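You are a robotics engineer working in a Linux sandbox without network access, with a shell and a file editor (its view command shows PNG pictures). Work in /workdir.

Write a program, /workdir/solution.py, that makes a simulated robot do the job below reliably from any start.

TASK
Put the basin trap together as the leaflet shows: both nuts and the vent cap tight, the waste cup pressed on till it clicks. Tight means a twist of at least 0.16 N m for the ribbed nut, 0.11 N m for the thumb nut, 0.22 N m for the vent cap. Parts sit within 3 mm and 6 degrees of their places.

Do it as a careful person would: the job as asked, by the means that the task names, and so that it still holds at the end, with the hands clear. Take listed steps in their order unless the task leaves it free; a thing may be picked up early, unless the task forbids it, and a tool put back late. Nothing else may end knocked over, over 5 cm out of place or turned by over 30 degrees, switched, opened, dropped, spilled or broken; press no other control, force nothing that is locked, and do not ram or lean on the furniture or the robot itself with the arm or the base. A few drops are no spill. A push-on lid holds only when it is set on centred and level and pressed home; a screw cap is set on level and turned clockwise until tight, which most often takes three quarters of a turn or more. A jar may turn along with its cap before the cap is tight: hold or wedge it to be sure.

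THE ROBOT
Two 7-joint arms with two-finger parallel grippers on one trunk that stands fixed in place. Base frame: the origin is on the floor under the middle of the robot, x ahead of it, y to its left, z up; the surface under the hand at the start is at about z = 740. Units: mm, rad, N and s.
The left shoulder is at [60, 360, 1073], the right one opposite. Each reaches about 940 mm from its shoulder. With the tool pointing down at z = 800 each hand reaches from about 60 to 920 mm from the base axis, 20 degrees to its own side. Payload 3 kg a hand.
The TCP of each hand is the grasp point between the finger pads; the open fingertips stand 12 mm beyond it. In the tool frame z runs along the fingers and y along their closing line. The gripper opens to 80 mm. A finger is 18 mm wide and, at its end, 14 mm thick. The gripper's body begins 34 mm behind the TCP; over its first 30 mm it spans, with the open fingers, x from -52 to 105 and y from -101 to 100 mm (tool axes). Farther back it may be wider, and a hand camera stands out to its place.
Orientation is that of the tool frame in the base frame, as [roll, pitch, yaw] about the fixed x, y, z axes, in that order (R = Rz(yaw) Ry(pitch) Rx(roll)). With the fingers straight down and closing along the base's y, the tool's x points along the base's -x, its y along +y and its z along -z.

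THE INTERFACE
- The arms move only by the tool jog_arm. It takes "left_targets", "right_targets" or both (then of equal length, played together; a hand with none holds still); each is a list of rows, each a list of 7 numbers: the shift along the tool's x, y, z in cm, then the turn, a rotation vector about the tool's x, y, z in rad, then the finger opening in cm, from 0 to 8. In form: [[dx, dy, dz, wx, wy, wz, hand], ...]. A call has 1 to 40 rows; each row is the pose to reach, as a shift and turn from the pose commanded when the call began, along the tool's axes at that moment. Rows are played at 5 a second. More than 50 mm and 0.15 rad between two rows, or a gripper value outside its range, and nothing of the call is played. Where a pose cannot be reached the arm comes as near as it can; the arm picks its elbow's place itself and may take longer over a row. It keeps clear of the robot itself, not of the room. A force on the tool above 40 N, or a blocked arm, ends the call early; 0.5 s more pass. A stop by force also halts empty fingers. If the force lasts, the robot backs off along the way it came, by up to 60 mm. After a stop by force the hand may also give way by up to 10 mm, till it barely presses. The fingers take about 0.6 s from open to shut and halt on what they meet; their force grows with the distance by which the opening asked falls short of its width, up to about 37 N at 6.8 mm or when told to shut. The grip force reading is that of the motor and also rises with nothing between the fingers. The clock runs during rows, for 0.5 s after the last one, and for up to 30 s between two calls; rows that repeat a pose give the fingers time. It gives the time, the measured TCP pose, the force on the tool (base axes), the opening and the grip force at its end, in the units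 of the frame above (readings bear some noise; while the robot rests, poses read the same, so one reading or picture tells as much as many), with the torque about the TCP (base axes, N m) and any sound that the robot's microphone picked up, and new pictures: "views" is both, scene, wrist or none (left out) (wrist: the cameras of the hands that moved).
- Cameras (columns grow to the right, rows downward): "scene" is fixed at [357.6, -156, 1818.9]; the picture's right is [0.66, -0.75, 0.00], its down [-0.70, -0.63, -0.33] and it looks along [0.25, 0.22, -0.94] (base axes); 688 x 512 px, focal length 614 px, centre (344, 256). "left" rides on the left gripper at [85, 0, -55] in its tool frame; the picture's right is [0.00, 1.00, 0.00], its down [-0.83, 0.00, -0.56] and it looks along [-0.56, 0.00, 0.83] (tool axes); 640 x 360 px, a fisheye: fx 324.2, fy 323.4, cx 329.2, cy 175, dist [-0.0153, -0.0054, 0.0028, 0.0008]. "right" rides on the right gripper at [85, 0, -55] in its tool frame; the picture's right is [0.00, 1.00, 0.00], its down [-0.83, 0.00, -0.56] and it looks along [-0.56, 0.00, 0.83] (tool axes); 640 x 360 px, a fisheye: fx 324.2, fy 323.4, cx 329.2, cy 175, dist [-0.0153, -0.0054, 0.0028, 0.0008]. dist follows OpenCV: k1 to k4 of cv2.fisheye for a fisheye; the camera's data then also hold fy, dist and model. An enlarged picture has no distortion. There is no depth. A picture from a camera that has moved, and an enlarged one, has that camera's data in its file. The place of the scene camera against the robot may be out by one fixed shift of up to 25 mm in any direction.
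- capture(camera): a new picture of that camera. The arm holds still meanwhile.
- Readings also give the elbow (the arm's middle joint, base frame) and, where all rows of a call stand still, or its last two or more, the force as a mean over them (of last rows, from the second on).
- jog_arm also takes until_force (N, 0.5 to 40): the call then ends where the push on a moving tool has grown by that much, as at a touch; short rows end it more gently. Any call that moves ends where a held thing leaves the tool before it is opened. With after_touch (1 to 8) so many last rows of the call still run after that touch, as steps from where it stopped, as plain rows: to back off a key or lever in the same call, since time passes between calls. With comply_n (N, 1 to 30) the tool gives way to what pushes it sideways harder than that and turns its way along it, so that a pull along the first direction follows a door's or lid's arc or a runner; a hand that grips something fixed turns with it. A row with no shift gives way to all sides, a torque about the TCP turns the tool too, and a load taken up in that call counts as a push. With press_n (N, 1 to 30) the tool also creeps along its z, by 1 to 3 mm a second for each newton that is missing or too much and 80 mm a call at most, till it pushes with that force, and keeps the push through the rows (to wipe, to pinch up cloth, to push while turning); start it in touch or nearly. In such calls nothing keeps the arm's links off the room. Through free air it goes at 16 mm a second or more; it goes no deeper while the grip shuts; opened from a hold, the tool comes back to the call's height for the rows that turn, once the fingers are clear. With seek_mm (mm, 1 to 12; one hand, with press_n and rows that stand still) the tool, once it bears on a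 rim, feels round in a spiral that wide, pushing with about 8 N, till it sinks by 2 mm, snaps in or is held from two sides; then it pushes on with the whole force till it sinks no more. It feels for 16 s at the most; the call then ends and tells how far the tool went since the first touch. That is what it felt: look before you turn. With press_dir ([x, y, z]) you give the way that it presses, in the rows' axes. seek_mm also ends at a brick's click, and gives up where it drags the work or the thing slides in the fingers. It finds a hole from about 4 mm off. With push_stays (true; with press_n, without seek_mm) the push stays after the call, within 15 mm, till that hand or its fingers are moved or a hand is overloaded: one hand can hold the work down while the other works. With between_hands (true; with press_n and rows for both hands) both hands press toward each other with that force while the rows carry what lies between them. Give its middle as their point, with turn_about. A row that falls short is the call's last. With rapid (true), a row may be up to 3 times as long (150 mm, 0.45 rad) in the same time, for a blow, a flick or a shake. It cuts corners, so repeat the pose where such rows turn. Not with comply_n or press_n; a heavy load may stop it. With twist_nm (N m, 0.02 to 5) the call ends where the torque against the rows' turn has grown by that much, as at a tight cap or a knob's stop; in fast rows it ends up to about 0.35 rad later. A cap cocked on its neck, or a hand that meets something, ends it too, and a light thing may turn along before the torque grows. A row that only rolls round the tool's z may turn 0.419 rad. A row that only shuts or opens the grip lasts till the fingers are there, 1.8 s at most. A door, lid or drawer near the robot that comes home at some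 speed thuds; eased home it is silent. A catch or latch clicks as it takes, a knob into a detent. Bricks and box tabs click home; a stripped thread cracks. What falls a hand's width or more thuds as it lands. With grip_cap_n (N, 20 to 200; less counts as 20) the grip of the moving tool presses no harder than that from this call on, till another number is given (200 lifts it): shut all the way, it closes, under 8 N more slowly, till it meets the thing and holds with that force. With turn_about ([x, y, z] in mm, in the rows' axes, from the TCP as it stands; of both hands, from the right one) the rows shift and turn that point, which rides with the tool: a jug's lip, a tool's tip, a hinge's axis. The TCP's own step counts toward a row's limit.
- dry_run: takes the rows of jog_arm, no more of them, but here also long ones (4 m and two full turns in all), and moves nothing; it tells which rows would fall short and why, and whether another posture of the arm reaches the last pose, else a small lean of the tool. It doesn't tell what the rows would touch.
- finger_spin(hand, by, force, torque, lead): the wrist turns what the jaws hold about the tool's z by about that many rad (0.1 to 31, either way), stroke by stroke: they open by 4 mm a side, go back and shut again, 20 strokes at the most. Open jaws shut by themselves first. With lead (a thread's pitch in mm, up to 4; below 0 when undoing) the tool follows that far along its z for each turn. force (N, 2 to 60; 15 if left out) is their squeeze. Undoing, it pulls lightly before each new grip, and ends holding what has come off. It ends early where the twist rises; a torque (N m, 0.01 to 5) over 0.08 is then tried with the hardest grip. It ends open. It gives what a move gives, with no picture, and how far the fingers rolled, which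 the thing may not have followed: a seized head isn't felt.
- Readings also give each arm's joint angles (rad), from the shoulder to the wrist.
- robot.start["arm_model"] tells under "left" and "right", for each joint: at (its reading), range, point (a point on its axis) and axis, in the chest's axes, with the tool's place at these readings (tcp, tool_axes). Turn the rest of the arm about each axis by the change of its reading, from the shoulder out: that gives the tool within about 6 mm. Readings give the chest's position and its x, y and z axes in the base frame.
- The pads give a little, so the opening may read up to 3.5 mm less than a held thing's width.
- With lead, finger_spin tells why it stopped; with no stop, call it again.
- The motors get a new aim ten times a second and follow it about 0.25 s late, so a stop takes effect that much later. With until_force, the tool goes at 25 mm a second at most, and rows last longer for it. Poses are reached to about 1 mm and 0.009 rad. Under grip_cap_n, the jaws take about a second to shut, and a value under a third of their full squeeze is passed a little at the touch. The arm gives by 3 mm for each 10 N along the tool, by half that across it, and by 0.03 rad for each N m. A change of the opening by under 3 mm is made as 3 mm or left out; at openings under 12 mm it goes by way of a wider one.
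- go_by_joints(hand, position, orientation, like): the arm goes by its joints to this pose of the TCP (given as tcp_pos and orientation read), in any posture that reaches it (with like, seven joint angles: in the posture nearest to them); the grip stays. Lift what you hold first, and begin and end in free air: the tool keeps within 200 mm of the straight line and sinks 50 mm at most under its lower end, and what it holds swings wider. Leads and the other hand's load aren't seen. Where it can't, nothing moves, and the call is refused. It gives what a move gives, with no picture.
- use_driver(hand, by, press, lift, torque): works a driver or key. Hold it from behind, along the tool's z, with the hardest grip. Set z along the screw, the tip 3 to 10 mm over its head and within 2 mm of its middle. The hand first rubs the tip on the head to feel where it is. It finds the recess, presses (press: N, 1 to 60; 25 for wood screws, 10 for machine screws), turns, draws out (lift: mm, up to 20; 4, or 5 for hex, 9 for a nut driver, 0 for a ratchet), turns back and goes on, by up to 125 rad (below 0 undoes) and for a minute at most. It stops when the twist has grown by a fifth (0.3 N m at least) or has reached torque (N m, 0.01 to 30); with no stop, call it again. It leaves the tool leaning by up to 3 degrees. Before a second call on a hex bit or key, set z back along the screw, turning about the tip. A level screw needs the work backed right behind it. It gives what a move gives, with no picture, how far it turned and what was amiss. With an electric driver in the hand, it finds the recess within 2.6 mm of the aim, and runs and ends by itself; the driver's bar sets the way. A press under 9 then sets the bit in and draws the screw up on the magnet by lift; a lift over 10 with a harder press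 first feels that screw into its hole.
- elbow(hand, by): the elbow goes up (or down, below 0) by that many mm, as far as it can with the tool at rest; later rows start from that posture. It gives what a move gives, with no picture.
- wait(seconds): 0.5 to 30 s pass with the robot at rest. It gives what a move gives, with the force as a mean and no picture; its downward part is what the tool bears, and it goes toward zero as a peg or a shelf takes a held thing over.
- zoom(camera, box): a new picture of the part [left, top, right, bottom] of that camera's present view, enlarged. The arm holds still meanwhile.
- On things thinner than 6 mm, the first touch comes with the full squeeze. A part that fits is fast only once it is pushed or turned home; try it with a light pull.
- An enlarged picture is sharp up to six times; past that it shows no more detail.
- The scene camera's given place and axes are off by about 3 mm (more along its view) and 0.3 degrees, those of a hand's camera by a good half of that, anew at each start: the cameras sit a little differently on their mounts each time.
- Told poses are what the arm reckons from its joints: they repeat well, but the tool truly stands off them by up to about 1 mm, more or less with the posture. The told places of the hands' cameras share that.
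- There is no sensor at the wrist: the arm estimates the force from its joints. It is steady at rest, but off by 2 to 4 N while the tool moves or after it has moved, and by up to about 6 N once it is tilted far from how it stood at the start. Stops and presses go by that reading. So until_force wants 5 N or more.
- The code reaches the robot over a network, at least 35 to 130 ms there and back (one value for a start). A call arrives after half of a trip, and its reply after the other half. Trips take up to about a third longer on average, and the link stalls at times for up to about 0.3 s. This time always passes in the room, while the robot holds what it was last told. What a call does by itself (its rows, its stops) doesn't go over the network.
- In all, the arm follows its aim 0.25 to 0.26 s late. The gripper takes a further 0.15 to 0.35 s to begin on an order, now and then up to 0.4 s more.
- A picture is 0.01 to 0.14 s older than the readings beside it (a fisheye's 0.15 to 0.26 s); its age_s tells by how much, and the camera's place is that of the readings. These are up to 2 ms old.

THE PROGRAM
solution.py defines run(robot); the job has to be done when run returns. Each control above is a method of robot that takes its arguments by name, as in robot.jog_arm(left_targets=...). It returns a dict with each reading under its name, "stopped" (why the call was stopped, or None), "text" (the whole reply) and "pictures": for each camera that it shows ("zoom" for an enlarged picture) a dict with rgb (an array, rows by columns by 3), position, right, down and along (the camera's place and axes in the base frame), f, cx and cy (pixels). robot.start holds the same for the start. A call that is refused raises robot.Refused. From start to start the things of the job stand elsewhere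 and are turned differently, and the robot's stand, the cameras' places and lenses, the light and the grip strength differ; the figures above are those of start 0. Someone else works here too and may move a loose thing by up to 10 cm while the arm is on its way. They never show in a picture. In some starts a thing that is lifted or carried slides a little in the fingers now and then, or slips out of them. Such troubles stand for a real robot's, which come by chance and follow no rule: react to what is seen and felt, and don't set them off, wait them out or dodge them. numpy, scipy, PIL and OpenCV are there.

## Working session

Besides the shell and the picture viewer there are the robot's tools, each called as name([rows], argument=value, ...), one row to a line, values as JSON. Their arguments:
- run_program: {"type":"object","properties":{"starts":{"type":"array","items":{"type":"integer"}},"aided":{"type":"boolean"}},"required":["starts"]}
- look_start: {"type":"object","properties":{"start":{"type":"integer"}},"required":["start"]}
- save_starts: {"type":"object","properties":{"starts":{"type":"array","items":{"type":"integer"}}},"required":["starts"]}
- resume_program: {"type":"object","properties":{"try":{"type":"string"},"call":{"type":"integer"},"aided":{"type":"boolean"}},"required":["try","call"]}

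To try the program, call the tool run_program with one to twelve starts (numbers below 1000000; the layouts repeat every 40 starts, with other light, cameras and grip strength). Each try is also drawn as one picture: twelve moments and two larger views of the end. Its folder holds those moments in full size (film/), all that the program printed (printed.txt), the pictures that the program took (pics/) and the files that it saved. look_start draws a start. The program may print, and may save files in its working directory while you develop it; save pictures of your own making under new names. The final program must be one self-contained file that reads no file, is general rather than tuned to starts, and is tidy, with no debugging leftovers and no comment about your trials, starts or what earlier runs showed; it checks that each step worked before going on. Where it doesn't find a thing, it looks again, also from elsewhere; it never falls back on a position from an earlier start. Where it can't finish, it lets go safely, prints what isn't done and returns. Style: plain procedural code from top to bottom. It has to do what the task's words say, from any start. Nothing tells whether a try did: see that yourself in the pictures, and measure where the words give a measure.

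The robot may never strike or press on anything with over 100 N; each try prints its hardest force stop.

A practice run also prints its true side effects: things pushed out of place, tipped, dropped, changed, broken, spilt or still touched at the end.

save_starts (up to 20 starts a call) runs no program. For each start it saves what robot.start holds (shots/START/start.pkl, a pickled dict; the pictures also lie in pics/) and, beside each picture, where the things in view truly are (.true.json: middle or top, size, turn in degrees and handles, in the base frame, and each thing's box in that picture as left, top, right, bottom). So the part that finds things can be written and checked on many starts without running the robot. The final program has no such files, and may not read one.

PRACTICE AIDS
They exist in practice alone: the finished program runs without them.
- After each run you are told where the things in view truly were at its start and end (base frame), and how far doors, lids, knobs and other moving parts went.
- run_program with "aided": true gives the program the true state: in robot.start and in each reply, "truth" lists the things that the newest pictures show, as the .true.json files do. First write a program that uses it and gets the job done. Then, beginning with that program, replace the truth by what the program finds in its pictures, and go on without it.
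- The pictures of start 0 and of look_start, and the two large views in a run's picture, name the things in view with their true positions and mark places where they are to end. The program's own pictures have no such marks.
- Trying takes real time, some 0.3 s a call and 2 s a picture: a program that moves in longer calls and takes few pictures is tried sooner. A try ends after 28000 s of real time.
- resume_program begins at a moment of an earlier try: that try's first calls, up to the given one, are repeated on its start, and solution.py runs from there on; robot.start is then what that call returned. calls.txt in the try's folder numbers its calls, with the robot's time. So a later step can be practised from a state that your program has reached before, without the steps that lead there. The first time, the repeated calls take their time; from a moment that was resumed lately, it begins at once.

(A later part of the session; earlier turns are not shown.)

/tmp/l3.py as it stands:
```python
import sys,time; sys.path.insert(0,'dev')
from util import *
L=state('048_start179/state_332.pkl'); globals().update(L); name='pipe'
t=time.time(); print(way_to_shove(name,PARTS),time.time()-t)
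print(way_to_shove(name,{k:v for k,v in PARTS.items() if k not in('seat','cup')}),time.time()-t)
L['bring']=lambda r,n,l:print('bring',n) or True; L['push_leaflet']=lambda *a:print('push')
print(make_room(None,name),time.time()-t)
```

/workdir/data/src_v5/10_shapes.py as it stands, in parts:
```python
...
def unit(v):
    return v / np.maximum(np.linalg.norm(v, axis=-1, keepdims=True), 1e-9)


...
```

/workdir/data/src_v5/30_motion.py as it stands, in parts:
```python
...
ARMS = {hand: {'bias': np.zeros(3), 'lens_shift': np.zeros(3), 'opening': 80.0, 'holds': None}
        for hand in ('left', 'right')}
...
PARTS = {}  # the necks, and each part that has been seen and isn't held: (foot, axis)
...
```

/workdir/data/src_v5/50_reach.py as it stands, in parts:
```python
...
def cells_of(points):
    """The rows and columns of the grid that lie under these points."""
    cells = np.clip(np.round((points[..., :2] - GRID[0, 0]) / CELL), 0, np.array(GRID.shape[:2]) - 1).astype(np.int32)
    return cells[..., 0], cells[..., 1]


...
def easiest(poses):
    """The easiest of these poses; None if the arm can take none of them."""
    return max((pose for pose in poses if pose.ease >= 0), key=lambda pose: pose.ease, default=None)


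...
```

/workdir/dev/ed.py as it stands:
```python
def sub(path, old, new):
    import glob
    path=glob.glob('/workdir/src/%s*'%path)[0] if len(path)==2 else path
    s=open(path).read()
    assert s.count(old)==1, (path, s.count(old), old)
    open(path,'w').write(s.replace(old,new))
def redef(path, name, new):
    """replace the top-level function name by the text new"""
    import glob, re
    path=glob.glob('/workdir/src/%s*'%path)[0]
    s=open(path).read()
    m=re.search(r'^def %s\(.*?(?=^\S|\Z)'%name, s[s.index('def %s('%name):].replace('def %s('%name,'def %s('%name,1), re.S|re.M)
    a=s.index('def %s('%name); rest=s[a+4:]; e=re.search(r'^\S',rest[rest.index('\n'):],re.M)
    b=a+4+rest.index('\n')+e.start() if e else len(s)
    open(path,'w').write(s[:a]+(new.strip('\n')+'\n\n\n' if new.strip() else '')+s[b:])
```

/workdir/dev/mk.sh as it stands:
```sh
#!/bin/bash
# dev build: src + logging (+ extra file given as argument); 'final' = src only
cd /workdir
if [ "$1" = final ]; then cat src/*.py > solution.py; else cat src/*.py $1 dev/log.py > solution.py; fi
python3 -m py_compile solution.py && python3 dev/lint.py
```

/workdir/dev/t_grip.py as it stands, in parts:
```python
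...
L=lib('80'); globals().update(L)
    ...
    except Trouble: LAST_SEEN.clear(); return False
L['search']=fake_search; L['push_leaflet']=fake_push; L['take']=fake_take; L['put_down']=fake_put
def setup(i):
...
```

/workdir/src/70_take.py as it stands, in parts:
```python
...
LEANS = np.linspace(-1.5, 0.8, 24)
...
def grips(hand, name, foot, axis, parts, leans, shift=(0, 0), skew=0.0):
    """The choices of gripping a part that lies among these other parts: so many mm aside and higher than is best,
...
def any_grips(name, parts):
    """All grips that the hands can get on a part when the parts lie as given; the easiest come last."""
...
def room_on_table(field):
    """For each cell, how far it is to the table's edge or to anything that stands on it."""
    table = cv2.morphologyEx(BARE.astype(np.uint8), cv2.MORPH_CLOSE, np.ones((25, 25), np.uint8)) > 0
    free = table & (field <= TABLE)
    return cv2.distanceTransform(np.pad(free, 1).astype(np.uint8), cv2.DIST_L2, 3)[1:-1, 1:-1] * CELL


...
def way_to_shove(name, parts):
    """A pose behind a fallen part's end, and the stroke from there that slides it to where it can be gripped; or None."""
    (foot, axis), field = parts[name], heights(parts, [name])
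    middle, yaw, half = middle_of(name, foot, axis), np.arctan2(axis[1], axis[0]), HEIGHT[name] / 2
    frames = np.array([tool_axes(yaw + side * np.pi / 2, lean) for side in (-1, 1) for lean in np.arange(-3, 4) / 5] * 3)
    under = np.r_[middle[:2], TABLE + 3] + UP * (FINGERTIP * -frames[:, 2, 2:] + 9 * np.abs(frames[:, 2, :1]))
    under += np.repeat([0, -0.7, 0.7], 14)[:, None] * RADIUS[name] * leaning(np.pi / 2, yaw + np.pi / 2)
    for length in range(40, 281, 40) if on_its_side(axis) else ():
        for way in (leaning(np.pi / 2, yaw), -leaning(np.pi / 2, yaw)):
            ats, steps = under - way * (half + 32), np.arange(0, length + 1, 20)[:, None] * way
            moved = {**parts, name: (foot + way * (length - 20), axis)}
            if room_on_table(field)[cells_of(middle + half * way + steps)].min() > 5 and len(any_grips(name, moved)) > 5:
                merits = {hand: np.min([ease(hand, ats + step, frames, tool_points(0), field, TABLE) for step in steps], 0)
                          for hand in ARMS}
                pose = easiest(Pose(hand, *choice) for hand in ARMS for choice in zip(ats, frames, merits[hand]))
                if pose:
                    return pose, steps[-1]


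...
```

```bash
cd /workdir; grep -v examine runs/049_start179/log.txt | cut -c1-180
```

```text
[323 t0] == mount pipe
[323 t0] == search pipe
[330 t604]   -> washer[481, 352, 740]0.91 nut[580, 419, 740]0.76 ring[683, 560, 757]0.80 seat[486, 134, 740]0.93 float[468, -184, 740]0.95 cap[572, -276, 740]0.93 cup[547, 271, 740
[332 t610]   -> (array([574.09, 165.08, 756.4 ]), array([-0.09, -1.  , -0.01]))
[332 t610] == bring pipe
[332 t610]   -> False
[332 t610] == bring cup
[335 t644]   FIT 11 aim_at cup [545.93 269.39 740.15] d(tool) [-2.1 -1.6 -0.2] tilt [ 0.3 -0.2] up 0 share 0.97 sup 132 col 0.85  true [547.0, 270.0, 774.0] tilt 0
[336 t647] take<bring  l [545.8 269.  826. ] w 71.0 F [-0.3  0.9  2.4]  
[337 t650] take<bring  l [545.5 269.4 780.2] w 71.0 F [1.5 1.3 2.3] {'until_force': 8} 
[338 t652] take<bring  l [545.5 269.5 780.1] w 54.6 F [1.4 1.3 2.3]  
[339 t653] take<bring  l [545.4 269.8 806. ] w 54.6 F [0.8 2.5 1.1]  
[341 t657] put_down<bring  l [509.4 230.3 780.2] w 54.6 F [-0.1  0.4  2.8] {'until_force': 6} ['TOUCH']
[342 t660] let_go<put_down  l [509.4 230.3 780.2] w 67.6 F [ 0.1 -0.4  2.2]  
[343 t662] let_go<put_down  l [509.8 230.7 837.8] w 67.6 F [-0.3  0.4  2.1]  
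[343 t662]   -> True
[343 t662] == bring pipe
[343 t662]   -> False
[345 t671] shove<make_room  l [566.2 197.8 757.3] w 0.0 F [-1.   1.9  2.3] {'until_force': 8} 
[346 t678] shove<make_room  l [554.7  77.5 757. ] w 0.0 F [-0.5  3.8  0.7] {'until_force': 10} 
[347 t679] shove<make_room  l [555.1  87.6 766.9] w 0.0 F [0.1 2.6 1.1]  
[347 t679] == search pipe
[354 t695] raise_elbow<park elbow l [ 347.8  428.4 1123. ] w 80.1 F [-0.5  3.   2.1] {'by': 200} ['left hand out of reach, approached as far as the arm can: row 1']
[355 t696] go_by_joints<park go_by_joints l [ 349.8  429.8 1122.9] w 80.1 F [1.7 1.7 0.8]  
[357 t701]   -> washer[481, 353, 740]0.88 nut[581, 421, 740]0.78 ring[683, 563, 757]0.67 seat[486, 134, 740]0.84 float[468, -186, 740]0.97 cap[572, -278, 740]0.96 cup[510, 233, 740
[359 t707]   -> (array([572.56,  63.32, 755.76]), array([ 0.01, -1.  ,  0.01]))
[359 t707] == bring pipe
[363 t730]   FIT 22 aim_at pipe [572.92  63.4  754.76] d(tool) [ 0.1 -0.2  1. ] tilt [ 37.3 -40.4] up 90 share 0.99 sup 99 col 0.87  true [574.0, 21.0, 755.0] tilt 90
[364 t731] take<bring  l [570.8   0.3 791.3] w 80.1 F [3.3 0.7 1. ]  
[365 t734] take<bring  l [571.3   0.5 759.6] w 80.1 F [1.5 2.  1.7] {'until_force': 8} 
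[366 t736] take<bring  l [564.7  -1.7 759.3] w 47.8 F [-12.1  -0.4   4.3]  
[367 t736] take<bring  l [574.7   2.3 774.2] w 31.2 F [0.7 0.1 0.5]  ['stopped in row 3 (left hand): the held thing left the tool; the commanded pose is now the measured one']
[367 t736] !! TROUBLE in bring the inlet pipe slipped out of the fingers
[367 t736] !! TROUBLE in mount the inlet pipe slipped out of the fingers
[367 t736] == mount pipe
[367 t736] == search pipe
[375 t757]   -> pipe[478, 72, 740]0.37 washer[481, 351, 740]0.88 nut[580, 421, 740]0.77 ring[684, 560, 757]0.67 seat[488, 136, 740]0.89 float[468, -186, 740]0.97 cap[572, -277, 740
[378 t770]   -> (array([490.14,  63.63, 755.87]), array([-0.84,  0.54,  0.01]))
[378 t770] == bring pipe
[380 t781]   FIT 31 aim_at pipe [490.71  63.49 755.07] d(tool) [-0.5  0.2  0.9] tilt [57.  -0.2] up 90 share 0.98 sup 97 col 0.95  true [455.0, 87.0, 756.0] tilt 90
[381 t782] take<bring  l [439.8  97.  790.2] w 54.1 F [-0.3  1.   2.5]  
[382 t785] take<bring  l [439.2  96.5 758.5] w 54.1 F [0.6 2.2 3.2] {'until_force': 8} 
[383 t786] take<bring  l [439.   96.3 758.7] w 30.2 F [1.1 0.8 0.6]  
[384 t788] take<bring  l [439.4  96.5 784.3] w 30.2 F [-0.1  1.4  0.9]  
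[387 t796] put_down<bring  l [449.4  45.7 806.1] w 30.2 F [3.6 0.1 1.3] {'until_force': 6} ['TOUCH']
[388 t799] let_go<put_down  l [449.2  46.6 806.1] w 43.2 F [ 4.6 -0.7  0.8]  
[389 t800] let_go<put_down  l [449.3  46.4 861.3] w 43.2 F [ 4.4  0.5 -1.9]  
[389 t800]   -> True
[391 t805]   FIT 32 aim_at pipe [449.38  51.65 739.41] d(tool) [ 1.2 -0.6  0.6] tilt [-0.3 -0.1] up 0 share 0.99 sup 98 col 0.92  true [451.0, 52.0, 782.0] tilt 0
[392 t807] take<mount  l [449.4  52.4 843.5] w 46.3 F [-0.5  1.8  2.3]  
[393 t809] take<mount  l [449.4  51.9 814.1] w 46.3 F [ 0.7 -0.1  0.7] {'until_force': 8} 
[394 t810] take<mount  l [449.2  52.2 814. ] w 32.0 F [0.2 0.8 1. ]  
[395 t812] take<mount  l [449.7  52.2 839.3] w 32.0 F [ 1.3  1.6 -1. ]  
[397 t816]   FIT 33 check_load pipe [638.36 164.03 905.54] d(tool) [-0.4 -0.7  0.5] tilt [-0.3 -0.1] up 0 share 0.98 sup 69 col 0.97  true [639.0, 165.0, 949.0] tilt 0
[398 t816]   FIT 34 set_on inlet [638.69 164.75 865.14] d(tool) [ 0.3 -0.1 -0.1] tilt [-0.3  0.3] up 0 share 0.88 sup 31  
[399 t818] set_on<mount  l [638.9 166.1 943.1] w 31.7 F [-0.4  1.2  1.3]  
[400 t821] set_on<mount  l [639.3 165.2 908.7] w 31.7 F [0.9 1.4 5.4] {'until_force': 6} 
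[401 t823] let_go<set_on  l [638.9 165.1 907.9] w 44.7 F [0.2 0.9 1.8]  
[402 t824] let_go<set_on  l [639.4 165.6 944.2] w 44.7 F [-0.7  2.5 -0.3]  
[402 t824] == in_place pipe
[405 t827]   FIT 35 in_place pipe [638.89 164.62 834.35] d(tool) [ 0.  -0.   0.1] tilt [-0.3 -0.2] up 0 share 0.98 sup 60 col 0.97  true [640.0, 165.0, 877.0] tilt 0
[405 t827]   FIT 36 in_place pipe [638.92 164.55 834.36] d(tool) [-0.  -0.   0.1] tilt [-0.2 -0.2] up 0 share 0.97 sup 60 col 0.97  true [640.0, 165.0, 877.0] tilt 0
[405 t827]   -> True
[405 t827] END mounted 1 real 209 s cpu 74 s
```

```bash
cd /workdir; python3 - <<'E'
import sys; sys.path.insert(0,'dev')
from ed import *
sub('70','''            moved = {**parts, name: (foot + way * (length - 20), axis)}
            if room_on_table(field)[cells_of(middle + half * way + steps)].min() > 5 and len(any_grips(name, moved)) > 5:
''','''            there = (grip for hand in ARMS for grip in grips(hand, name, foot + way * (length - 25), axis, parts, LEANS))
            if room_on_table(field)[cells_of(middle + half * way + steps)].min() > 5 and easiest(there):
''')
E
python3 /tmp/l3.py; cat dev/t_mc.py | head -50
```

```text
None 3.347412586212158
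(Pose(hand='left', at=array([552.71,  49.5 , 756.84]), axes=array([[-0.98,  0.09,  0.2 ],
       [ 0.09,  1.  , -0.02],
       [-0.2 ,  0.  , -0.98]]), ease=np.float64(22.508740461968436)), array([ 17.43, 199.24,  -0.  ])) 5.446389436721802
bring cup
True 18.194883584976196
"""offline Monte Carlo of fallen parts: python3 dev/t_mc.py N layout..."""
import sys,io,contextlib; sys.path.insert(0,'dev')
from t_grip import *
def put(robot,d):
    a=ARMS[d.hand]; h,a['holds']=a['holds'],None; n=h['name']; ax=d.axes@h['axis']; mid=middle_of(n,d.at+d.axes@h['foot'],ax)
    t=RESTS[n][round(np.degrees(tilt_of(ax)))]; ax=leaning(t,np.arctan2(ax[1],ax[0])) if t>0.01 else UP
    if n in RINGS and ax[2]<-0.9: ax=UP
    PARTS[n]=laid(n,np.r_[mid[:2],740],ax),ax; print('-> %s %d]'%(mid[:2].round(),np.degrees(t)),end=' ')
L['put_down']=put
rng=np.random.default_rng(1); tot=bad=0
for i in map(int,sys.argv[2:]):
    setup(i)
    with contextlib.redirect_stdout(io.StringIO()):
        for cur in STEPS: make_handy(None,cur)
    for cur in STEPS:
        keep=dict(PARTS); fx=dict(FIXTURES); pushed=list(PUSHED)
        tilts=sorted(set(RESTS[cur].round(3))) if cur not in RINGS else [0]
        for k in range(int(sys.argv[1])):
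            t=rng.choice(tilts); ax=leaning(t,rng.uniform(0,6.28)) if t>0.01 else UP
            if cur in RINGS and ax[2]<-0.9: ax=UP
            field=heights(PARTS,[cur])
            while True:
                s=rng.uniform(0,.6); p=keep[cur][0]*(1-s)+home_of(cur)*s+rng.normal(0,55,3); p[2]=ground(p); foot=laid(cur,p,ax)
                pts=foot+SKIN[cur].reshape(-1,3)@swing(UP,ax).T
                if p[0]>FIXTURES['trap'][0][0]-240 and (field[cells_of(pts)]<=pts[:,2]+1).all(): break
            PARTS[cur]=foot,ax; out=io.StringIO(); ok=False
            with contextlib.redirect_stdout(out):
                for r in range(7):
                    if straight_grip(cur,*PARTS[cur],PARTS): ok=True; break
                    if not (bring(None,cur,PARTS) or make_room(None,cur)): break
            tot+=1; bad+=not ok
            if not ok or r>3: print(i,cur,'OK' if ok else 'FAIL',r,'from trap',(p-FIXTURES['trap'][0]).round(),'axis',ax,out.getvalue()[:330],flush=True)
            PARTS.clear(); PARTS.update(keep); FIXTURES.update(fx); PUSHED[:]=pushed
        PARTS[cur]=home_of(cur),UP; MOUNTED.append(cur)
    MOUNTED.clear(); print('layout',i,FIXTURES['trap'][0][:2],'failed',bad,'of',tot,flush=True)
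```

```bash
cd /workdir; python3 - <<'E'
s=open('dev/t_grip.py').read()
s=s.replace("L['search']=fake_search;","""def fake_shove(robot,name):
    w=way_to_shove(name,PARTS)
    if w: PARTS[name]=PARTS[name][0]+w[1]-15*unit(w[1]),PARTS[name][1]; print('[shove %d]'%np.linalg.norm(w[1]),end=' ')
    return bool(w)
L['shove']=fake_shove; L['search']=fake_search;""")
open('dev/t_grip.py','w').write(s)
E
dev/mk.sh; (nohup nice python3 dev/t_mc.py 4 1 4 7 11 13 16 18 > /tmp/mc1.txt 2>&1 &)
```

```text
unused: []
longest line 124
```

run_program(starts=[323,363,288,291,292,294,295,296,298,299,320,333], aided=true)

```text
start 323: the program ran to its end; ended at 1055 s after 346 calls; force stops 0; side effects: none; picture: runs/050_start323/film.png
truly, at the start (base frame, mm): inlet pipe middle [505.0, 311.0, 782.0], turned -123.0 degrees; blue washer middle [618.0, 93.0, 761.0], turned -92.0 degrees; red ring middle [626.0, 333.0, 759.0], turned -92.0 degrees; valve seat middle [478.0, -485.0, 752.0], turned 76.0 degrees; valve float middle [526.0, -445.0, 756.0], turned -44.0 degrees; black gasket middle [620.0, 171.0, 760.0], turned -92.0 degrees; strainer middle [623.0, 256.0, 762.0], turned -92.0 degrees; drain cover middle [568.0, -333.0, 751.0], turned 180.0 degrees; ribbed nut middle [464.0, 1.0, 753.0], turned -99.0 degrees; vent cap middle [408.0, -363.0, 761.0], turned -9.0 degrees; waste cup middle [402.0, 131.0, 774.0], turned 109.0 degrees; thumb nut middle [662.0, -104.0, 746.0], turned 111.0 degrees; ribbed board middle [622.0, 211.0, 748.0], turned -92.0 degrees; leaflet middle [807.0, -164.0, 873.0], turned -93.0 degrees
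truly, at the end (base frame, mm): inlet pipe middle [590.0, -35.0, 877.0], turned 156.0 degrees; blue washer middle [590.0, -35.0, 869.0], turned -95.0 degrees; red ring middle [590.0, -125.0, 870.0], turned -128.0 degrees; valve seat middle [589.0, -125.0, 883.0], turned 116.0 degrees; valve float middle [589.0, -124.0, 891.0], turned -10.0 degrees; black gasket middle [591.0, -35.0, 943.0], turned -110.0 degrees; strainer middle [591.0, -35.0, 952.0], turned -119.0 degrees; drain cover middle [590.0, -35.0, 969.0], turned -152.0 degrees; ribbed nut middle [590.0, -35.0, 864.0], turned -111.0 degrees; vent cap middle [590.0, -125.0, 894.0], turned 19.0 degrees; waste cup middle [590.0, -35.0, 934.0], turned 103.0 degrees; thumb nut middle [590.0, -35.0, 963.0], turned -171.0 degrees
Trouble: the ribbed nut is not where it should be.
The trap is put together.

start 363: the program ran to its end; ended at 1045 s after 330 calls; force stops 0; side effects: none; picture: runs/050_start363/film.png
truly, at the start (base frame, mm): inlet pipe middle [505.0, 311.0, 782.0], turned -123.0 degrees; blue washer middle [618.0, 93.0, 761.0], turned -92.0 degrees; red ring middle [626.0, 333.0, 759.0], turned -92.0 degrees; valve seat middle [478.0, -485.0, 752.0], turned 76.0 degrees; valve float middle [526.0, -445.0, 756.0], turned -44.0 degrees; black gasket middle [620.0, 171.0, 760.0], turned -92.0 degrees; strainer middle [623.0, 256.0, 762.0], turned -92.0 degrees; drain cover middle [568.0, -333.0, 751.0], turned 180.0 degrees; ribbed nut middle [464.0, 1.0, 753.0], turned -99.0 degrees; vent cap middle [408.0, -363.0, 761.0], turned -9.0 degrees; waste cup middle [402.0, 131.0, 774.0], turned 109.0 degrees; thumb nut middle [662.0, -104.0, 746.0], turned 111.0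 degrees; ribbed board middle [622.0, 211.0, 748.0], turned -92.0 degrees; leaflet middle [807.0, -164.0, 873.0], turned -93.0 degrees
truly, at the end (base frame, mm): inlet pipe middle [591.0, -36.0, 877.0], turned 152.0 degrees; blue washer middle [590.0, -35.0, 869.0], turned -99.0 degrees; red ring middle [591.0, -125.0, 870.0], turned -131.0 degrees; valve seat middle [590.0, -125.0, 883.0], turned 116.0 degrees; valve float middle [590.0, -125.0, 891.0], turned -10.0 degrees; black gasket middle [591.0, -36.0, 943.0], turned -108.0 degrees; strainer middle [591.0, -35.0, 951.0], turned -117.0 degrees; drain cover middle [591.0, -37.0, 969.0], turned -152.0 degrees; ribbed nut middle [590.0, -35.0, 864.0], turned -109.0 degrees; vent cap middle [590.0, -125.0, 893.0], turned 20.0 degrees; waste cup middle [591.0, -36.0, 934.0], turned 108.0 degrees; thumb nut middle [591.0, -36.0, 963.0], turned -106.0 degrees
The trap is put together.

start 288: the program ran to its end; ended at 987 s after 372 calls; force stops 0; side effects: none; picture: runs/050_start288/film.png
truly, at the start (base frame, mm): inlet pipe middle [588.0, 406.0, 782.0], turned 39.0 degrees; blue washer middle [716.0, 156.0, 761.0], turned -108.0 degrees; red ring middle [791.0, 384.0, 759.0], turned -108.0 degrees; valve seat middle [826.0, -232.0, 752.0], turned -39.0 degrees; valve float middle [836.0, -118.0, 756.0], turned 28.0 degrees; black gasket middle [740.0, 230.0, 760.0], turned -108.0 degrees; strainer middle [767.0, 311.0, 762.0], turned -108.0 degrees; drain cover middle [667.0, -409.0, 751.0], turned 4.0 degrees; ribbed nut middle [620.0, 167.0, 753.0], turned 85.0 degrees; vent cap middle [646.0, -269.0, 761.0], turned -11.0 degrees; waste cup middle [851.0, 483.0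, 774.0], turned 49.0 degrees; thumb nut middle [612.0, -175.0, 746.0], turned 123.0 degrees
truly, at the end (base frame, mm): inlet pipe middle [691.0, 15.0, 877.0], turned -113.0 degrees; red ring middle [690.0, -75.0, 870.0], turned -137.0 degrees; black gasket middle [687.0, 133.0, 753.0], turned -106.0 degrees; strainer middle [767.0, 311.0, 762.0], turned -108.0 degrees; drain cover middle [667.0, -409.0, 751.0], turned 4.0 degrees; ribbed nut middle [690.0, 15.0, 864.0], turned 78.0 degrees; vent cap middle [690.0, -75.0, 894.0], turned 4.0 degrees; waste cup middle [691.0, 15.0, 934.0], turned -19.0 degrees; thumb nut middle [612.0, -175.0, 746.0], turned 123.0 degrees
Trouble: the black gasket slipped out of the fingers.
Trouble: no hand gets at the black gasket.
Trouble: no hand gets at the black gasket.
Trouble: no hand gets at the black gasket.
Trouble: no hand gets at the black gasket.
Trouble: no hand gets at the black gasket.
Trouble: the black gasket is not to be seen.
Trouble: no hand gets at the black gasket.
Not mounted: black gasket, strainer, thumb nut, drain cover

start 291: the program ran to its end; ended at 1059 s after 348 calls; force stops 0; side effects: none; picture: runs/050_start291/film.png
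truly, at the start (base frame, mm): inlet pipe middle [477.0, 97.0, 782.0], turned 162.0 degrees; blue washer middle [642.0, 287.0, 761.0], turned -81.0 degrees; red ring middle [605.0, 525.0, 759.0], turned -81.0 degrees; valve seat middle [586.0, -154.0, 752.0], turned -58.0 degrees; valve float middle [475.0, -352.0, 756.0], turned -26.0 degrees; black gasket middle [630.0, 364.0, 760.0], turned -81.0 degrees; strainer middle [617.0, 448.0, 762.0], turned -81.0 degrees; drain cover middle [420.0, -106.0, 751.0], turned -7.0 degrees; ribbed nut middle [817.0, 461.0, 753.0], turned 84.0 degrees; vent cap middle [538.0, -76.0, 761.0], turned -173.0 degrees; waste cup middle [469.0, 467.0, 774.0], turned -5.0 degrees; thumb nut middle [526.0, -230.0, 746.0], turned 77.0 degrees; leaflet middle [837.0, -59.0, 873.0], turned -92.0 degrees; ribbed board middle [624.0, 404.0, 748.0], turned -81.0 degrees
truly, at the end (base frame, mm): inlet pipe middle [590.0, 115.0, 877.0], turned 67.0 degrees; blue washer middle [590.0, 115.0, 869.0], turned -103.0 degrees; red ring middle [591.0, 25.0, 870.0], turned -128.0 degrees; black gasket middle [589.0, 114.0, 943.0], turned -104.0 degrees; strainer middle [589.0, 114.0, 951.0], turned -115.0 degrees; drain cover middle [589.0, 116.0, 969.0], turned 20.0 degrees; ribbed nut middle [590.0, 115.0, 864.0], turned 51.0 degrees; vent cap middle [590.0, 25.0, 893.0], turned -157.0 degrees; waste cup middle [590.0, 115.0, 934.0], turned -45.0 degrees; thumb nut middle [590.0, 115.0, 963.0], turned 74.0 degrees
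Trouble: the vent cap is not where it should be.
The trap is put together.

start 292: the program ran to its end; ended at 1038 s after 327 calls; force stops 0; side effects: none; picture: runs/050_start292/film.png
truly, at the start (base frame, mm): inlet pipe middle [521.0, -25.0, 782.0], turned 121.0 degrees; blue washer middle [654.0, 140.0, 761.0], turned -86.0 degrees; red ring middle [637.0, 379.0, 759.0], turned -86.0 degrees; valve seat middle [449.0, -80.0, 752.0], turned -162.0 degrees; valve float middle [729.0, -264.0, 756.0], turned -144.0 degrees; black gasket middle [648.0, 217.0, 760.0], turned -86.0 degrees; strainer middle [642.0, 302.0, 762.0], turned -86.0 degrees; drain cover middle [581.0, -211.0, 751.0], turned 99.0 degrees; ribbed nut middle [759.0, 428.0, 753.0], turned 140.0 degrees; vent cap middle [524.0, -392.0, 761.0], turned 99.0 degrees; waste cup middle [473.0, 147.0, 774.0], turned 28.0 degrees; thumb nut middle [731.0, -117.0, 746.0], turned 66.0 degrees; ribbed board middle [646.0, 257.0, 748.0], turned -86.0 degrees
truly, at the end (base frame, mm): inlet pipe middle [640.0, 16.0, 877.0], turned -6.0 degrees; blue washer middle [640.0, 15.0, 869.0], turned -98.0 degrees; red ring middle [641.0, -75.0, 870.0], turned -125.0 degrees; valve seat middle [639.0, -75.0, 883.0], turned -150.0 degrees; valve float middle [639.0, -76.0, 891.0], turned -132.0 degrees; black gasket middle [639.0, 16.0, 943.0], turned -101.0 degrees; strainer middle [639.0, 15.0, 951.0], turned -115.0 degrees; drain cover middle [639.0, 15.0, 969.0], turned 93.0 degrees; ribbed nut middle [640.0, 15.0, 864.0], turned 104.0 degrees; vent cap middle [640.0, -75.0, 893.0], turned 127.0 degrees; waste cup middle [640.0, 16.0, 934.0], turned 28.0 degrees; thumb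 nut middle [640.0, 16.0, 963.0], turned -25.0 degrees
The trap is put together.

start 294: the program ran to its end; ended at 1084 s after 409 calls; force stops 0; side effects: none; picture: runs/050_start294/film.png
truly, at the start (base frame, mm): inlet pipe middle [783.0, 16.0, 782.0], turned -119.0 degrees; blue washer middle [622.0, 153.0, 761.0], turned -91.0 degrees; red ring middle [625.0, 393.0, 759.0], turned -91.0 degrees; valve seat middle [682.0, -226.0, 752.0], turned -90.0 degrees; valve float middle [594.0, -218.0, 756.0], turned 57.0 degrees; black gasket middle [623.0, 231.0, 760.0], turned -91.0 degrees; strainer middle [624.0, 316.0, 762.0], turned -91.0 degrees; drain cover middle [524.0, -252.0, 751.0], turned -128.0 degrees; ribbed nut middle [512.0, 49.0, 753.0], turned -116.0 degrees; vent cap middle [756.0, -110.0, 761.0], turned -157.0 degrees; waste cup middle [496.0, 187.0, 774.0], turned 40.0 degrees; thumb nut middle [511.0, -136.0, 746.0], turned 25.0 degrees; ribbed board middle [624.0, 271.0, 748.0], turned -91.0 degrees
truly, at the end (base frame, mm): inlet pipe middle [641.0, 15.0, 877.0], turned 120.0 degrees; red ring middle [688.0, -23.0, 760.0], turned 90.0 degrees; valve seat middle [682.0, -226.0, 752.0], turned -90.0 degrees; valve float middle [594.0, -218.0, 756.0], turned 57.0 degrees; black gasket middle [623.0, 231.0, 760.0], turned -91.0 degrees; strainer middle [624.0, 316.0, 762.0], turned -91.0 degrees; drain cover middle [524.0, -252.0, 751.0], turned -128.0 degrees; ribbed nut middle [640.0, 15.0, 864.0], turned -115.0 degrees; vent cap middle [756.0, -110.0, 761.0], turned -157.0 degrees; waste cup middle [496.0, 187.0, 774.0], turned 40.0 degrees; thumb nut middle [511.0, -136.0, 746.0], turned 25.0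 degrees
Trouble: the red ring slipped out of the fingers.
Trouble: no hand gets at the red ring.
Trouble: the red ring is not to be seen.
Trouble: the red ring is not to be seen.
Trouble: the red ring is not to be seen.
Trouble: the red ring is not to be seen.
Trouble: the red ring is not to be seen.
Trouble: no hand gets at the red ring.
Not mounted: red ring, valve seat, valve float, vent cap, waste cup, black gasket, strainer, thumb nut, drain cover

start 295: the program ran to its end; ended at 1085 s after 355 calls; force stops 0; side effects: none; picture: runs/050_start295/film.png
truly, at the start (base frame, mm): inlet pipe middle [536.0, 406.0, 782.0], turned 146.0 degrees; blue washer middle [758.0, 216.0, 761.0], turned -110.0 degrees; red ring middle [841.0, 441.0, 759.0], turned -110.0 degrees; valve seat middle [738.0, -76.0, 752.0], turned -27.0 degrees; valve float middle [601.0, 7.0, 756.0], turned -18.0 degrees; black gasket middle [785.0, 289.0, 760.0], turned -110.0 degrees; strainer middle [814.0, 369.0, 762.0], turned -110.0 degrees; drain cover middle [590.0, -300.0, 751.0], turned -15.0 degrees; ribbed nut middle [561.0, 231.0, 753.0], turned 27.0 degrees; vent cap middle [506.0, 45.0, 761.0], turned 55.0 degrees; waste cup middle [672.0, 366.0, 774.0], turned -91.0 degrees; thumb nut middle [609.0, -103.0, 746.0], turned 124.0 degrees
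truly, at the end (base frame, mm): inlet pipe middle [690.0, 115.0, 877.0], turned 123.0 degrees; blue washer middle [690.0, 115.0, 869.0], turned 151.0 degrees; red ring middle [690.0, 25.0, 870.0], turned 126.0 degrees; valve seat middle [690.0, 24.0, 883.0], turned -40.0 degrees; valve float middle [690.0, 24.0, 891.0], turned 42.0 degrees; black gasket middle [691.0, 115.0, 943.0], turned 172.0 degrees; strainer middle [690.0, 115.0, 951.0], turned -133.0 degrees; drain cover middle [690.0, 115.0, 969.0], turned 15.0 degrees; ribbed nut middle [690.0, 115.0, 864.0], turned 21.0 degrees; vent cap middle [690.0, 25.0, 893.0], turned 62.0 degrees; waste cup middle [690.0, 115.0, 934.0], turned -113.0 degrees; thumb nut middle [690.0, 115.0, 963.0], turned 130.0 degrees
Trouble: the black gasket is not where it should be.
The trap is put together.

start 296: the program ran to its end; ended at 962 s after 318 calls; force stops 0; side effects: none; picture: runs/050_start296/film.png
truly, at the start (base frame, mm): inlet pipe middle [453.0, 186.0, 782.0], turned 116.0 degrees; blue washer middle [693.0, 236.0, 761.0], turned -70.0 degrees; red ring middle [609.0, 461.0, 759.0], turned -70.0 degrees; valve seat middle [398.0, -7.0, 752.0], turned 66.0 degrees; valve float middle [681.0, 121.0, 756.0], turned -127.0 degrees; black gasket middle [666.0, 309.0, 760.0], turned -70.0 degrees; strainer middle [636.0, 389.0, 762.0], turned -70.0 degrees; drain cover middle [694.0, -82.0, 751.0], turned 46.0 degrees; ribbed nut middle [646.0, 575.0, 753.0], turned 126.0 degrees; vent cap middle [415.0, -231.0, 761.0], turned -137.0 degrees; waste cup middle [474.0, 59.0, 774.0], turned -175.0 degrees; thumb nut middle [474.0, 282.0, 746.0], turned -155.0 degrees; ribbed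 board middle [652.0, 347.0, 748.0], turned -70.0 degrees
truly, at the end (base frame, mm): inlet pipe middle [590.0, 115.0, 877.0], turned 131.0 degrees; blue washer middle [590.0, 115.0, 869.0], turned -72.0 degrees; red ring middle [591.0, 25.0, 870.0], turned -114.0 degrees; valve seat middle [590.0, 26.0, 883.0], turned 81.0 degrees; valve float middle [590.0, 26.0, 891.0], turned -70.0 degrees; black gasket middle [591.0, 115.0, 943.0], turned -93.0 degrees; strainer middle [591.0, 115.0, 951.0], turned -99.0 degrees; drain cover middle [591.0, 114.0, 969.0], turned 110.0 degrees; ribbed nut middle [590.0, 115.0, 864.0], turned 80.0 degrees; vent cap middle [590.0, 25.0, 893.0], turned -114.0 degrees; waste cup middle [590.0, 115.0, 934.0], turned 145.0 degrees; thumb nut middle [590.0, 115.0, 963.0], turned 174.0 degrees
The trap is put together.

start 298: the program ran to its end; ended at 1381 s after 440 calls; force stops 2, the hardest at 44 N; side effects: none; picture: runs/050_start298/film.png
truly, at the start (base frame, mm): inlet pipe middle [671.0, 218.0, 782.0], turned 87.0 degrees; blue washer middle [799.0, 238.0, 761.0], turned -97.0 degrees; red ring middle [830.0, 476.0, 759.0], turned -97.0 degrees; valve seat middle [780.0, -330.0, 752.0], turned -177.0 degrees; valve float middle [814.0, -140.0, 756.0], turned 96.0 degrees; black gasket middle [809.0, 316.0, 760.0], turned -97.0 degrees; strainer middle [820.0, 400.0, 762.0], turned -97.0 degrees; drain cover middle [676.0, -15.0, 751.0], turned -148.0 degrees; ribbed nut middle [554.0, -3.0, 753.0], turned 164.0 degrees; vent cap middle [697.0, -207.0, 761.0], turned -58.0 degrees; waste cup middle [937.0, 240.0, 774.0], turned 176.0 degrees; thumb nut middle [621.0, 221.0, 746.0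], turned 55.0 degrees; ribbed board middle [814.0, 355.0, 748.0], turned -97.0 degrees
truly, at the end (base frame, mm): inlet pipe middle [790.0, 115.0, 877.0], turned -76.0 degrees; blue washer middle [790.0, 115.0, 869.0], turned -166.0 degrees; red ring middle [790.0, 25.0, 870.0], turned 177.0 degrees; valve seat middle [790.0, 26.0, 883.0], turned -144.0 degrees; black gasket middle [790.0, 115.0, 943.0], turned -104.0 degrees; strainer middle [790.0, 115.0, 951.0], turned -118.0 degrees; drain cover middle [790.0, 115.0, 969.0], turned 170.0 degrees; ribbed nut middle [790.0, 115.0, 864.0], turned -176.0 degrees; vent cap middle [790.0, 25.0, 894.0], turned -63.0 degrees; waste cup middle [790.0, 115.0, 934.0], turned -71.0 degrees; thumb nut middle [790.0, 115.0, 963.0], turned 21.0 degrees
Trouble: the red ring is not where it should be.
Trouble: the valve seat is not where it should be.
Trouble: the thumb nut is not where it should be.
Trouble: the thumb nut is not where it should be.
The trap is put together.

start 299: the program ran to its end; ended at 1039 s after 351 calls; force stops 0; side effects: none; picture: runs/050_start299/film.png
truly, at the start (base frame, mm): inlet pipe middle [469.0, 356.0, 782.0], turned -16.0 degrees; blue washer middle [690.0, 320.0, 761.0], turned -89.0 degrees; red ring middle [683.0, 560.0, 759.0], turned -89.0 degrees; valve seat middle [494.0, 134.0, 752.0], turned 4.0 degrees; valve float middle [469.0, -187.0, 756.0], turned -13.0 degrees; black gasket middle [688.0, 398.0, 760.0], turned -89.0 degrees; strainer middle [685.0, 483.0, 762.0], turned -89.0 degrees; drain cover middle [514.0, -18.0, 751.0], turned -68.0 degrees; ribbed nut middle [581.0, 417.0, 753.0], turned -151.0 degrees; vent cap middle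 [573.0, -280.0, 761.0], turned -92.0 degrees; waste cup middle [547.0, 270.0, 774.0], turned -6.0 degrees; thumb nut middle [679.0, -98.0, 746.0], turned -67.0 degrees; ribbed board middle [687.0, 438.0, 748.0], turned -89.0 degrees
truly, at the end (base frame, mm): inlet pipe middle [640.0, 165.0, 877.0], turned -30.0 degrees; red ring middle [641.0, 75.0, 870.0], turned -132.0 degrees; black gasket middle [641.0, 165.0, 943.0], turned -115.0 degrees; strainer middle [641.0, 165.0, 951.0], turned -100.0 degrees; drain cover middle [639.0, 166.0, 969.0], turned -13.0 degrees; ribbed nut middle [640.0, 165.0, 864.0], turned 21.0 degrees; vent cap middle [640.0, 75.0, 893.0], turned -64.0 degrees; waste cup middle [640.0, 165.0, 934.0], turned -17.0 degrees; thumb nut middle [640.0, 165.0, 963.0], turned -121.0 degrees
Trouble: the strainer slipped out of the fingers.
The trap is put together.

start 320: the program ran to its end; ended at 1079 s after 340 calls; force stops 0; side effects: none; picture: runs/050_start320/film.png
truly, at the start (base frame, mm): inlet pipe middle [583.0, 31.0, 782.0], turned -175.0 degrees; blue washer middle [606.0, 263.0, 761.0], turned -116.0 degrees; red ring middle [710.0, 480.0, 759.0], turned -116.0 degrees; valve seat middle [567.0, -47.0, 752.0], turned -84.0 degrees; valve float middle [631.0, 144.0, 756.0], turned -103.0 degrees; black gasket middle [640.0, 334.0, 760.0], turned -116.0 degrees; strainer middle [677.0, 410.0, 762.0], turned -116.0 degrees; drain cover middle [554.0, -300.0, 751.0], turned 43.0 degrees; ribbed nut middle [510.0, 86.0, 753.0], turned -22.0 degrees; vent cap middle [493.0, -218.0, 761.0], turned -15.0 degrees; waste cup middle [807.0, 482.0, 774.0], turned 58.0 degrees; thumb nut middle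 [780.0, 20.0, 746.0], turned 127.0 degrees; ribbed board middle [657.0, 370.0, 748.0], turned -116.0 degrees
truly, at the end (base frame, mm): inlet pipe middle [690.0, 115.0, 877.0], turned 52.0 degrees; blue washer middle [690.0, 115.0, 869.0], turned -119.0 degrees; red ring middle [690.0, 24.0, 870.0], turned -152.0 degrees; valve float middle [689.0, 26.0, 891.0], turned -79.0 degrees; black gasket middle [691.0, 115.0, 943.0], turned -117.0 degrees; strainer middle [691.0, 114.0, 951.0], turned -141.0 degrees; drain cover middle [690.0, 114.0, 969.0], turned 73.0 degrees; ribbed nut middle [690.0, 115.0, 864.0], turned -8.0 degrees; vent cap middle [690.0, 25.0, 894.0], turned -54.0 degrees; waste cup middle [690.0, 115.0, 934.0], turned 28.0 degrees; thumb nut middle [690.0, 115.0, 963.0], turned -148.0 degrees
The trap is put together.

start 333: the program ran to its end; ended at 1102 s after 363 calls; force stops 0; side effects: none; picture: runs/050_start333/film.png
truly, at the start (base frame, mm): inlet pipe middle [586.0, 279.0, 782.0], turned 83.0 degrees; blue washer middle [812.0, 138.0, 761.0], turned -65.0 degrees; red ring middle [712.0, 356.0, 759.0], turned -65.0 degrees; valve seat middle [589.0, -119.0, 752.0], turned -178.0 degrees; valve float middle [599.0, -440.0, 756.0], turned -163.0 degrees; black gasket middle [779.0, 209.0, 760.0], turned -65.0 degrees; strainer middle [744.0, 286.0, 762.0], turned -65.0 degrees; drain cover middle [661.0, -335.0, 751.0], turned 113.0 degrees; ribbed nut middle [608.0, 9.0, 753.0], turned -63.0 degrees; vent cap middle [792.0, -250.0, 761.0], turned -106.0 degrees; waste cup middle [606.0, 418.0, 774.0], turned -146.0 degrees; thumb nut middle [698.0, -182.0, 746.0], turned -144.0 degrees
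truly, at the end (base frame, mm): inlet pipe middle [740.0, 15.0, 877.0], turned -100.0 degrees; red ring middle [739.0, -74.0, 870.0], turned -88.0 degrees; black gasket middle [740.0, 16.0, 943.0], turned -24.0 degrees; strainer middle [740.0, 15.0, 951.0], turned -83.0 degrees; drain cover middle [740.0, 15.0, 969.0], turned 138.0 degrees; ribbed nut middle [740.0, 15.0, 864.0], turned -123.0 degrees; vent cap middle [740.0, -75.0, 893.0], turned -25.0 degrees; waste cup middle [740.0, 15.0, 934.0], turned -178.0 degrees; thumb nut middle [740.0, 15.0, 963.0], turned -144.0 degrees
Trouble: the waste cup is not where it should be.
The trap is put together.
```

```bash
cd /workdir; for s in 288 294; do echo "### $s"; n=$(grep -n "slipped" runs/050_start$s/log.txt | head -1 | cut -d: -f1); tail -n +$((n-4)) runs/050_start$s/log.txt | awk '!/examine/ || /share (0\.[89]|1\.)/' | grep -v -- "-> .*\]0\.[0-9][0-9] \|raise_elbow\|go_by_joints" | cut -c1-190 | head -32; done; cat /tmp/mc1.txt | cut -c1-250
```

```text
### 288
[254 t713] take<mount  l [761.1 242.1 770.5] w 18.6 F [-1.3 -0.3 -0.4]  
[255 t714] take<mount  l [761.1 242.  770.7] w 7.6 F [-0.3 -0.9 -1.1]  
[256 t716] take<mount  l [760.9 242.4 795.8] w 7.6 F [-0.9  0.  -1.1]  
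[257 t718] travel<set_on  l [735.8 123.2 967. ] w 0.0 F [-0.3 -0.1  0.2]  ['stopped in row 8 (left hand): the held thing left the tool; the commanded pose is now the measured one']
[257 t718] !! TROUBLE in mount the black gasket slipped out of the fingers
[257 t718] == mount gasket
[257 t718] == search gasket
[266 t734]   FIT 54 examine gasket [688.36 134.01 748.73] d(tool) [ 1.   1.2 -8.7] tilt [16.5 10.1] up 20 share 0.84 sup 57 col 0.93  true [687.0, 133.0, 753.0] tilt 20
[266 t734]   -> (array([688.36, 134.01, 749.4 ]), array([-0.32, -0.11,  0.94]))
[266 t734] == bring gasket
[266 t734]   -> False
[266 t734] !! TROUBLE in mount no hand gets at the black gasket
[266 t734] == mount gasket
[266 t734] == search gasket
[298 t812]   FIT 58 examine gasket [688.31 134.12 748.71] d(tool) [ 1.   1.4 -8.7] tilt [16.9 10.1] up 20 share 0.84 sup 58 col 0.91  true [687.0, 133.0, 753.0] tilt 20
[298 t812]   -> (array([688.31, 134.12, 749.4 ]), array([-0.32, -0.11,  0.94]))
[298 t812] == bring gasket
[298 t812]   -> False
[298 t812] !! TROUBLE in mount no hand gets at the black gasket
[298 t812] == mount gasket
[298 t812] == search gasket
[308 t834]   FIT 60 examine gasket [688.33 134.02 748.85] d(tool) [ 1.1  1.3 -8.8] tilt [17.2 10.3] up 20 share 0.90 sup 73 col 0.90  true [687.0, 133.0, 753.0] tilt 20
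[308 t834]   -> (array([688.33, 134.02, 749.6 ]), array([-0.33, -0.11,  0.94]))
[308 t834] == bring gasket
[308 t834]   -> False
[308 t834] !! TROUBLE in mount no hand gets at the black gasket
[308 t834] == mount gasket
[308 t834] == search gasket
[318 t855]   FIT 62 examine gasket [688.2  133.91 748.82] d(tool) [ 1.3  1.4 -8.8] tilt [17.  10.8] up 20 share 0.91 sup 76 col 0.90  true [687.0, 133.0, 753.0] tilt 20
[318 t855]   -> (array([688.2 , 133.91, 749.56]), array([-0.33, -0.11,  0.94]))
[318 t855] == bring gasket
[318 t855]   -> False
### 294
[125 t366] take<mount  l [639.6 407.4 770.1] w 15.4 F [-1.2 -0.5 -0.1]  
[126 t368] take<mount  l [639.3 407.3 770.2] w 5.4 F [-0.9 -0.1 -0.2]  
[127 t370] take<mount  l [640.  406.8 796. ] w 5.4 F [-0.1 -1.3 -0.9]  
[128 t375] travel<set_on  l [659.6 -70.7 943.1] w 0.3 F [-0.9 -0.4 -0.4]  ['stopped in row 22 (left hand): the held thing left the tool; the commanded pose is now the measured one']
[128 t375] !! TROUBLE in mount the red ring slipped out of the fingers
[128 t375] == mount ring
[128 t375] == search ring
[134 t395]   FIT 42 examine ring [641.23 -73.96 861.36] d(tool) [-1.2 -0.1  5.6] tilt [-0.  0.] up 0 share 0.95 sup 25 col 0.00  true [688.0, -23.0, 760.0] tilt 126
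[134 t395]   FIT 43 examine ring [641.22 -73.82 861.44] d(tool) [-1.3 -0.   5.6] tilt [ 0.9 -0.4] up 1 share 0.94 sup 24 col 0.00  true [688.0, -23.0, 760.0] tilt 126
[172 t486]   -> (array([687.84, -24.44, 756.31]), array([-0.19, -0.05,  0.98]))
[172 t486] == bring ring
[172 t486]   -> False
[172 t486] !! TROUBLE in mount no hand gets at the red ring
[172 t486] == mount ring
[172 t486] == search ring
[208 t576] !! TROUBLE in search the red ring is not to be seen
[208 t576] !! TROUBLE in mount the red ring is not to be seen
[208 t576] == mount ring
[208 t576] == search ring
[245 t671] !! TROUBLE in search the red ring is not to be seen
[245 t671] !! TROUBLE in mount the red ring is not to be seen
[245 t671] == mount ring
[245 t671] == search ring
[290 t777] !! TROUBLE in search the red ring is not to be seen
[290 t777] !! TROUBLE in mount the red ring is not to be seen
[290 t777] == mount ring
[290 t777] == search ring
[330 t876] !! TROUBLE in search the red ring is not to be seen
[330 t876] !! TROUBLE in mount the red ring is not to be seen
[330 t876] == mount ring
[330 t876] == search ring
[369 t975] !! TROUBLE in search the red ring is not to be seen
layout 1 [591. -79.] failed 0 of 48
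layout 4 [687. -31.] failed 0 of 96
layout 7 [ 537. -229.] failed 0 of 144
layout 11 [591.  71.] failed 0 of 192
13 cap FAIL 1 from trap [  46. -135.    0.] axis [-0.  0. -1.] [push] 
13 gasket FAIL 1 from trap [131. 108.   0.] axis [0. 0. 1.] [push] 
13 gasket FAIL 1 from trap [90. 10.  0.] axis [0. 0. 1.] [push] 
13 thumb FAIL 1 from trap [ -35. -102.   12.] axis [-0. -0. -1.] [push] 
layout 13 [738. -28.] failed 4 of 240
```

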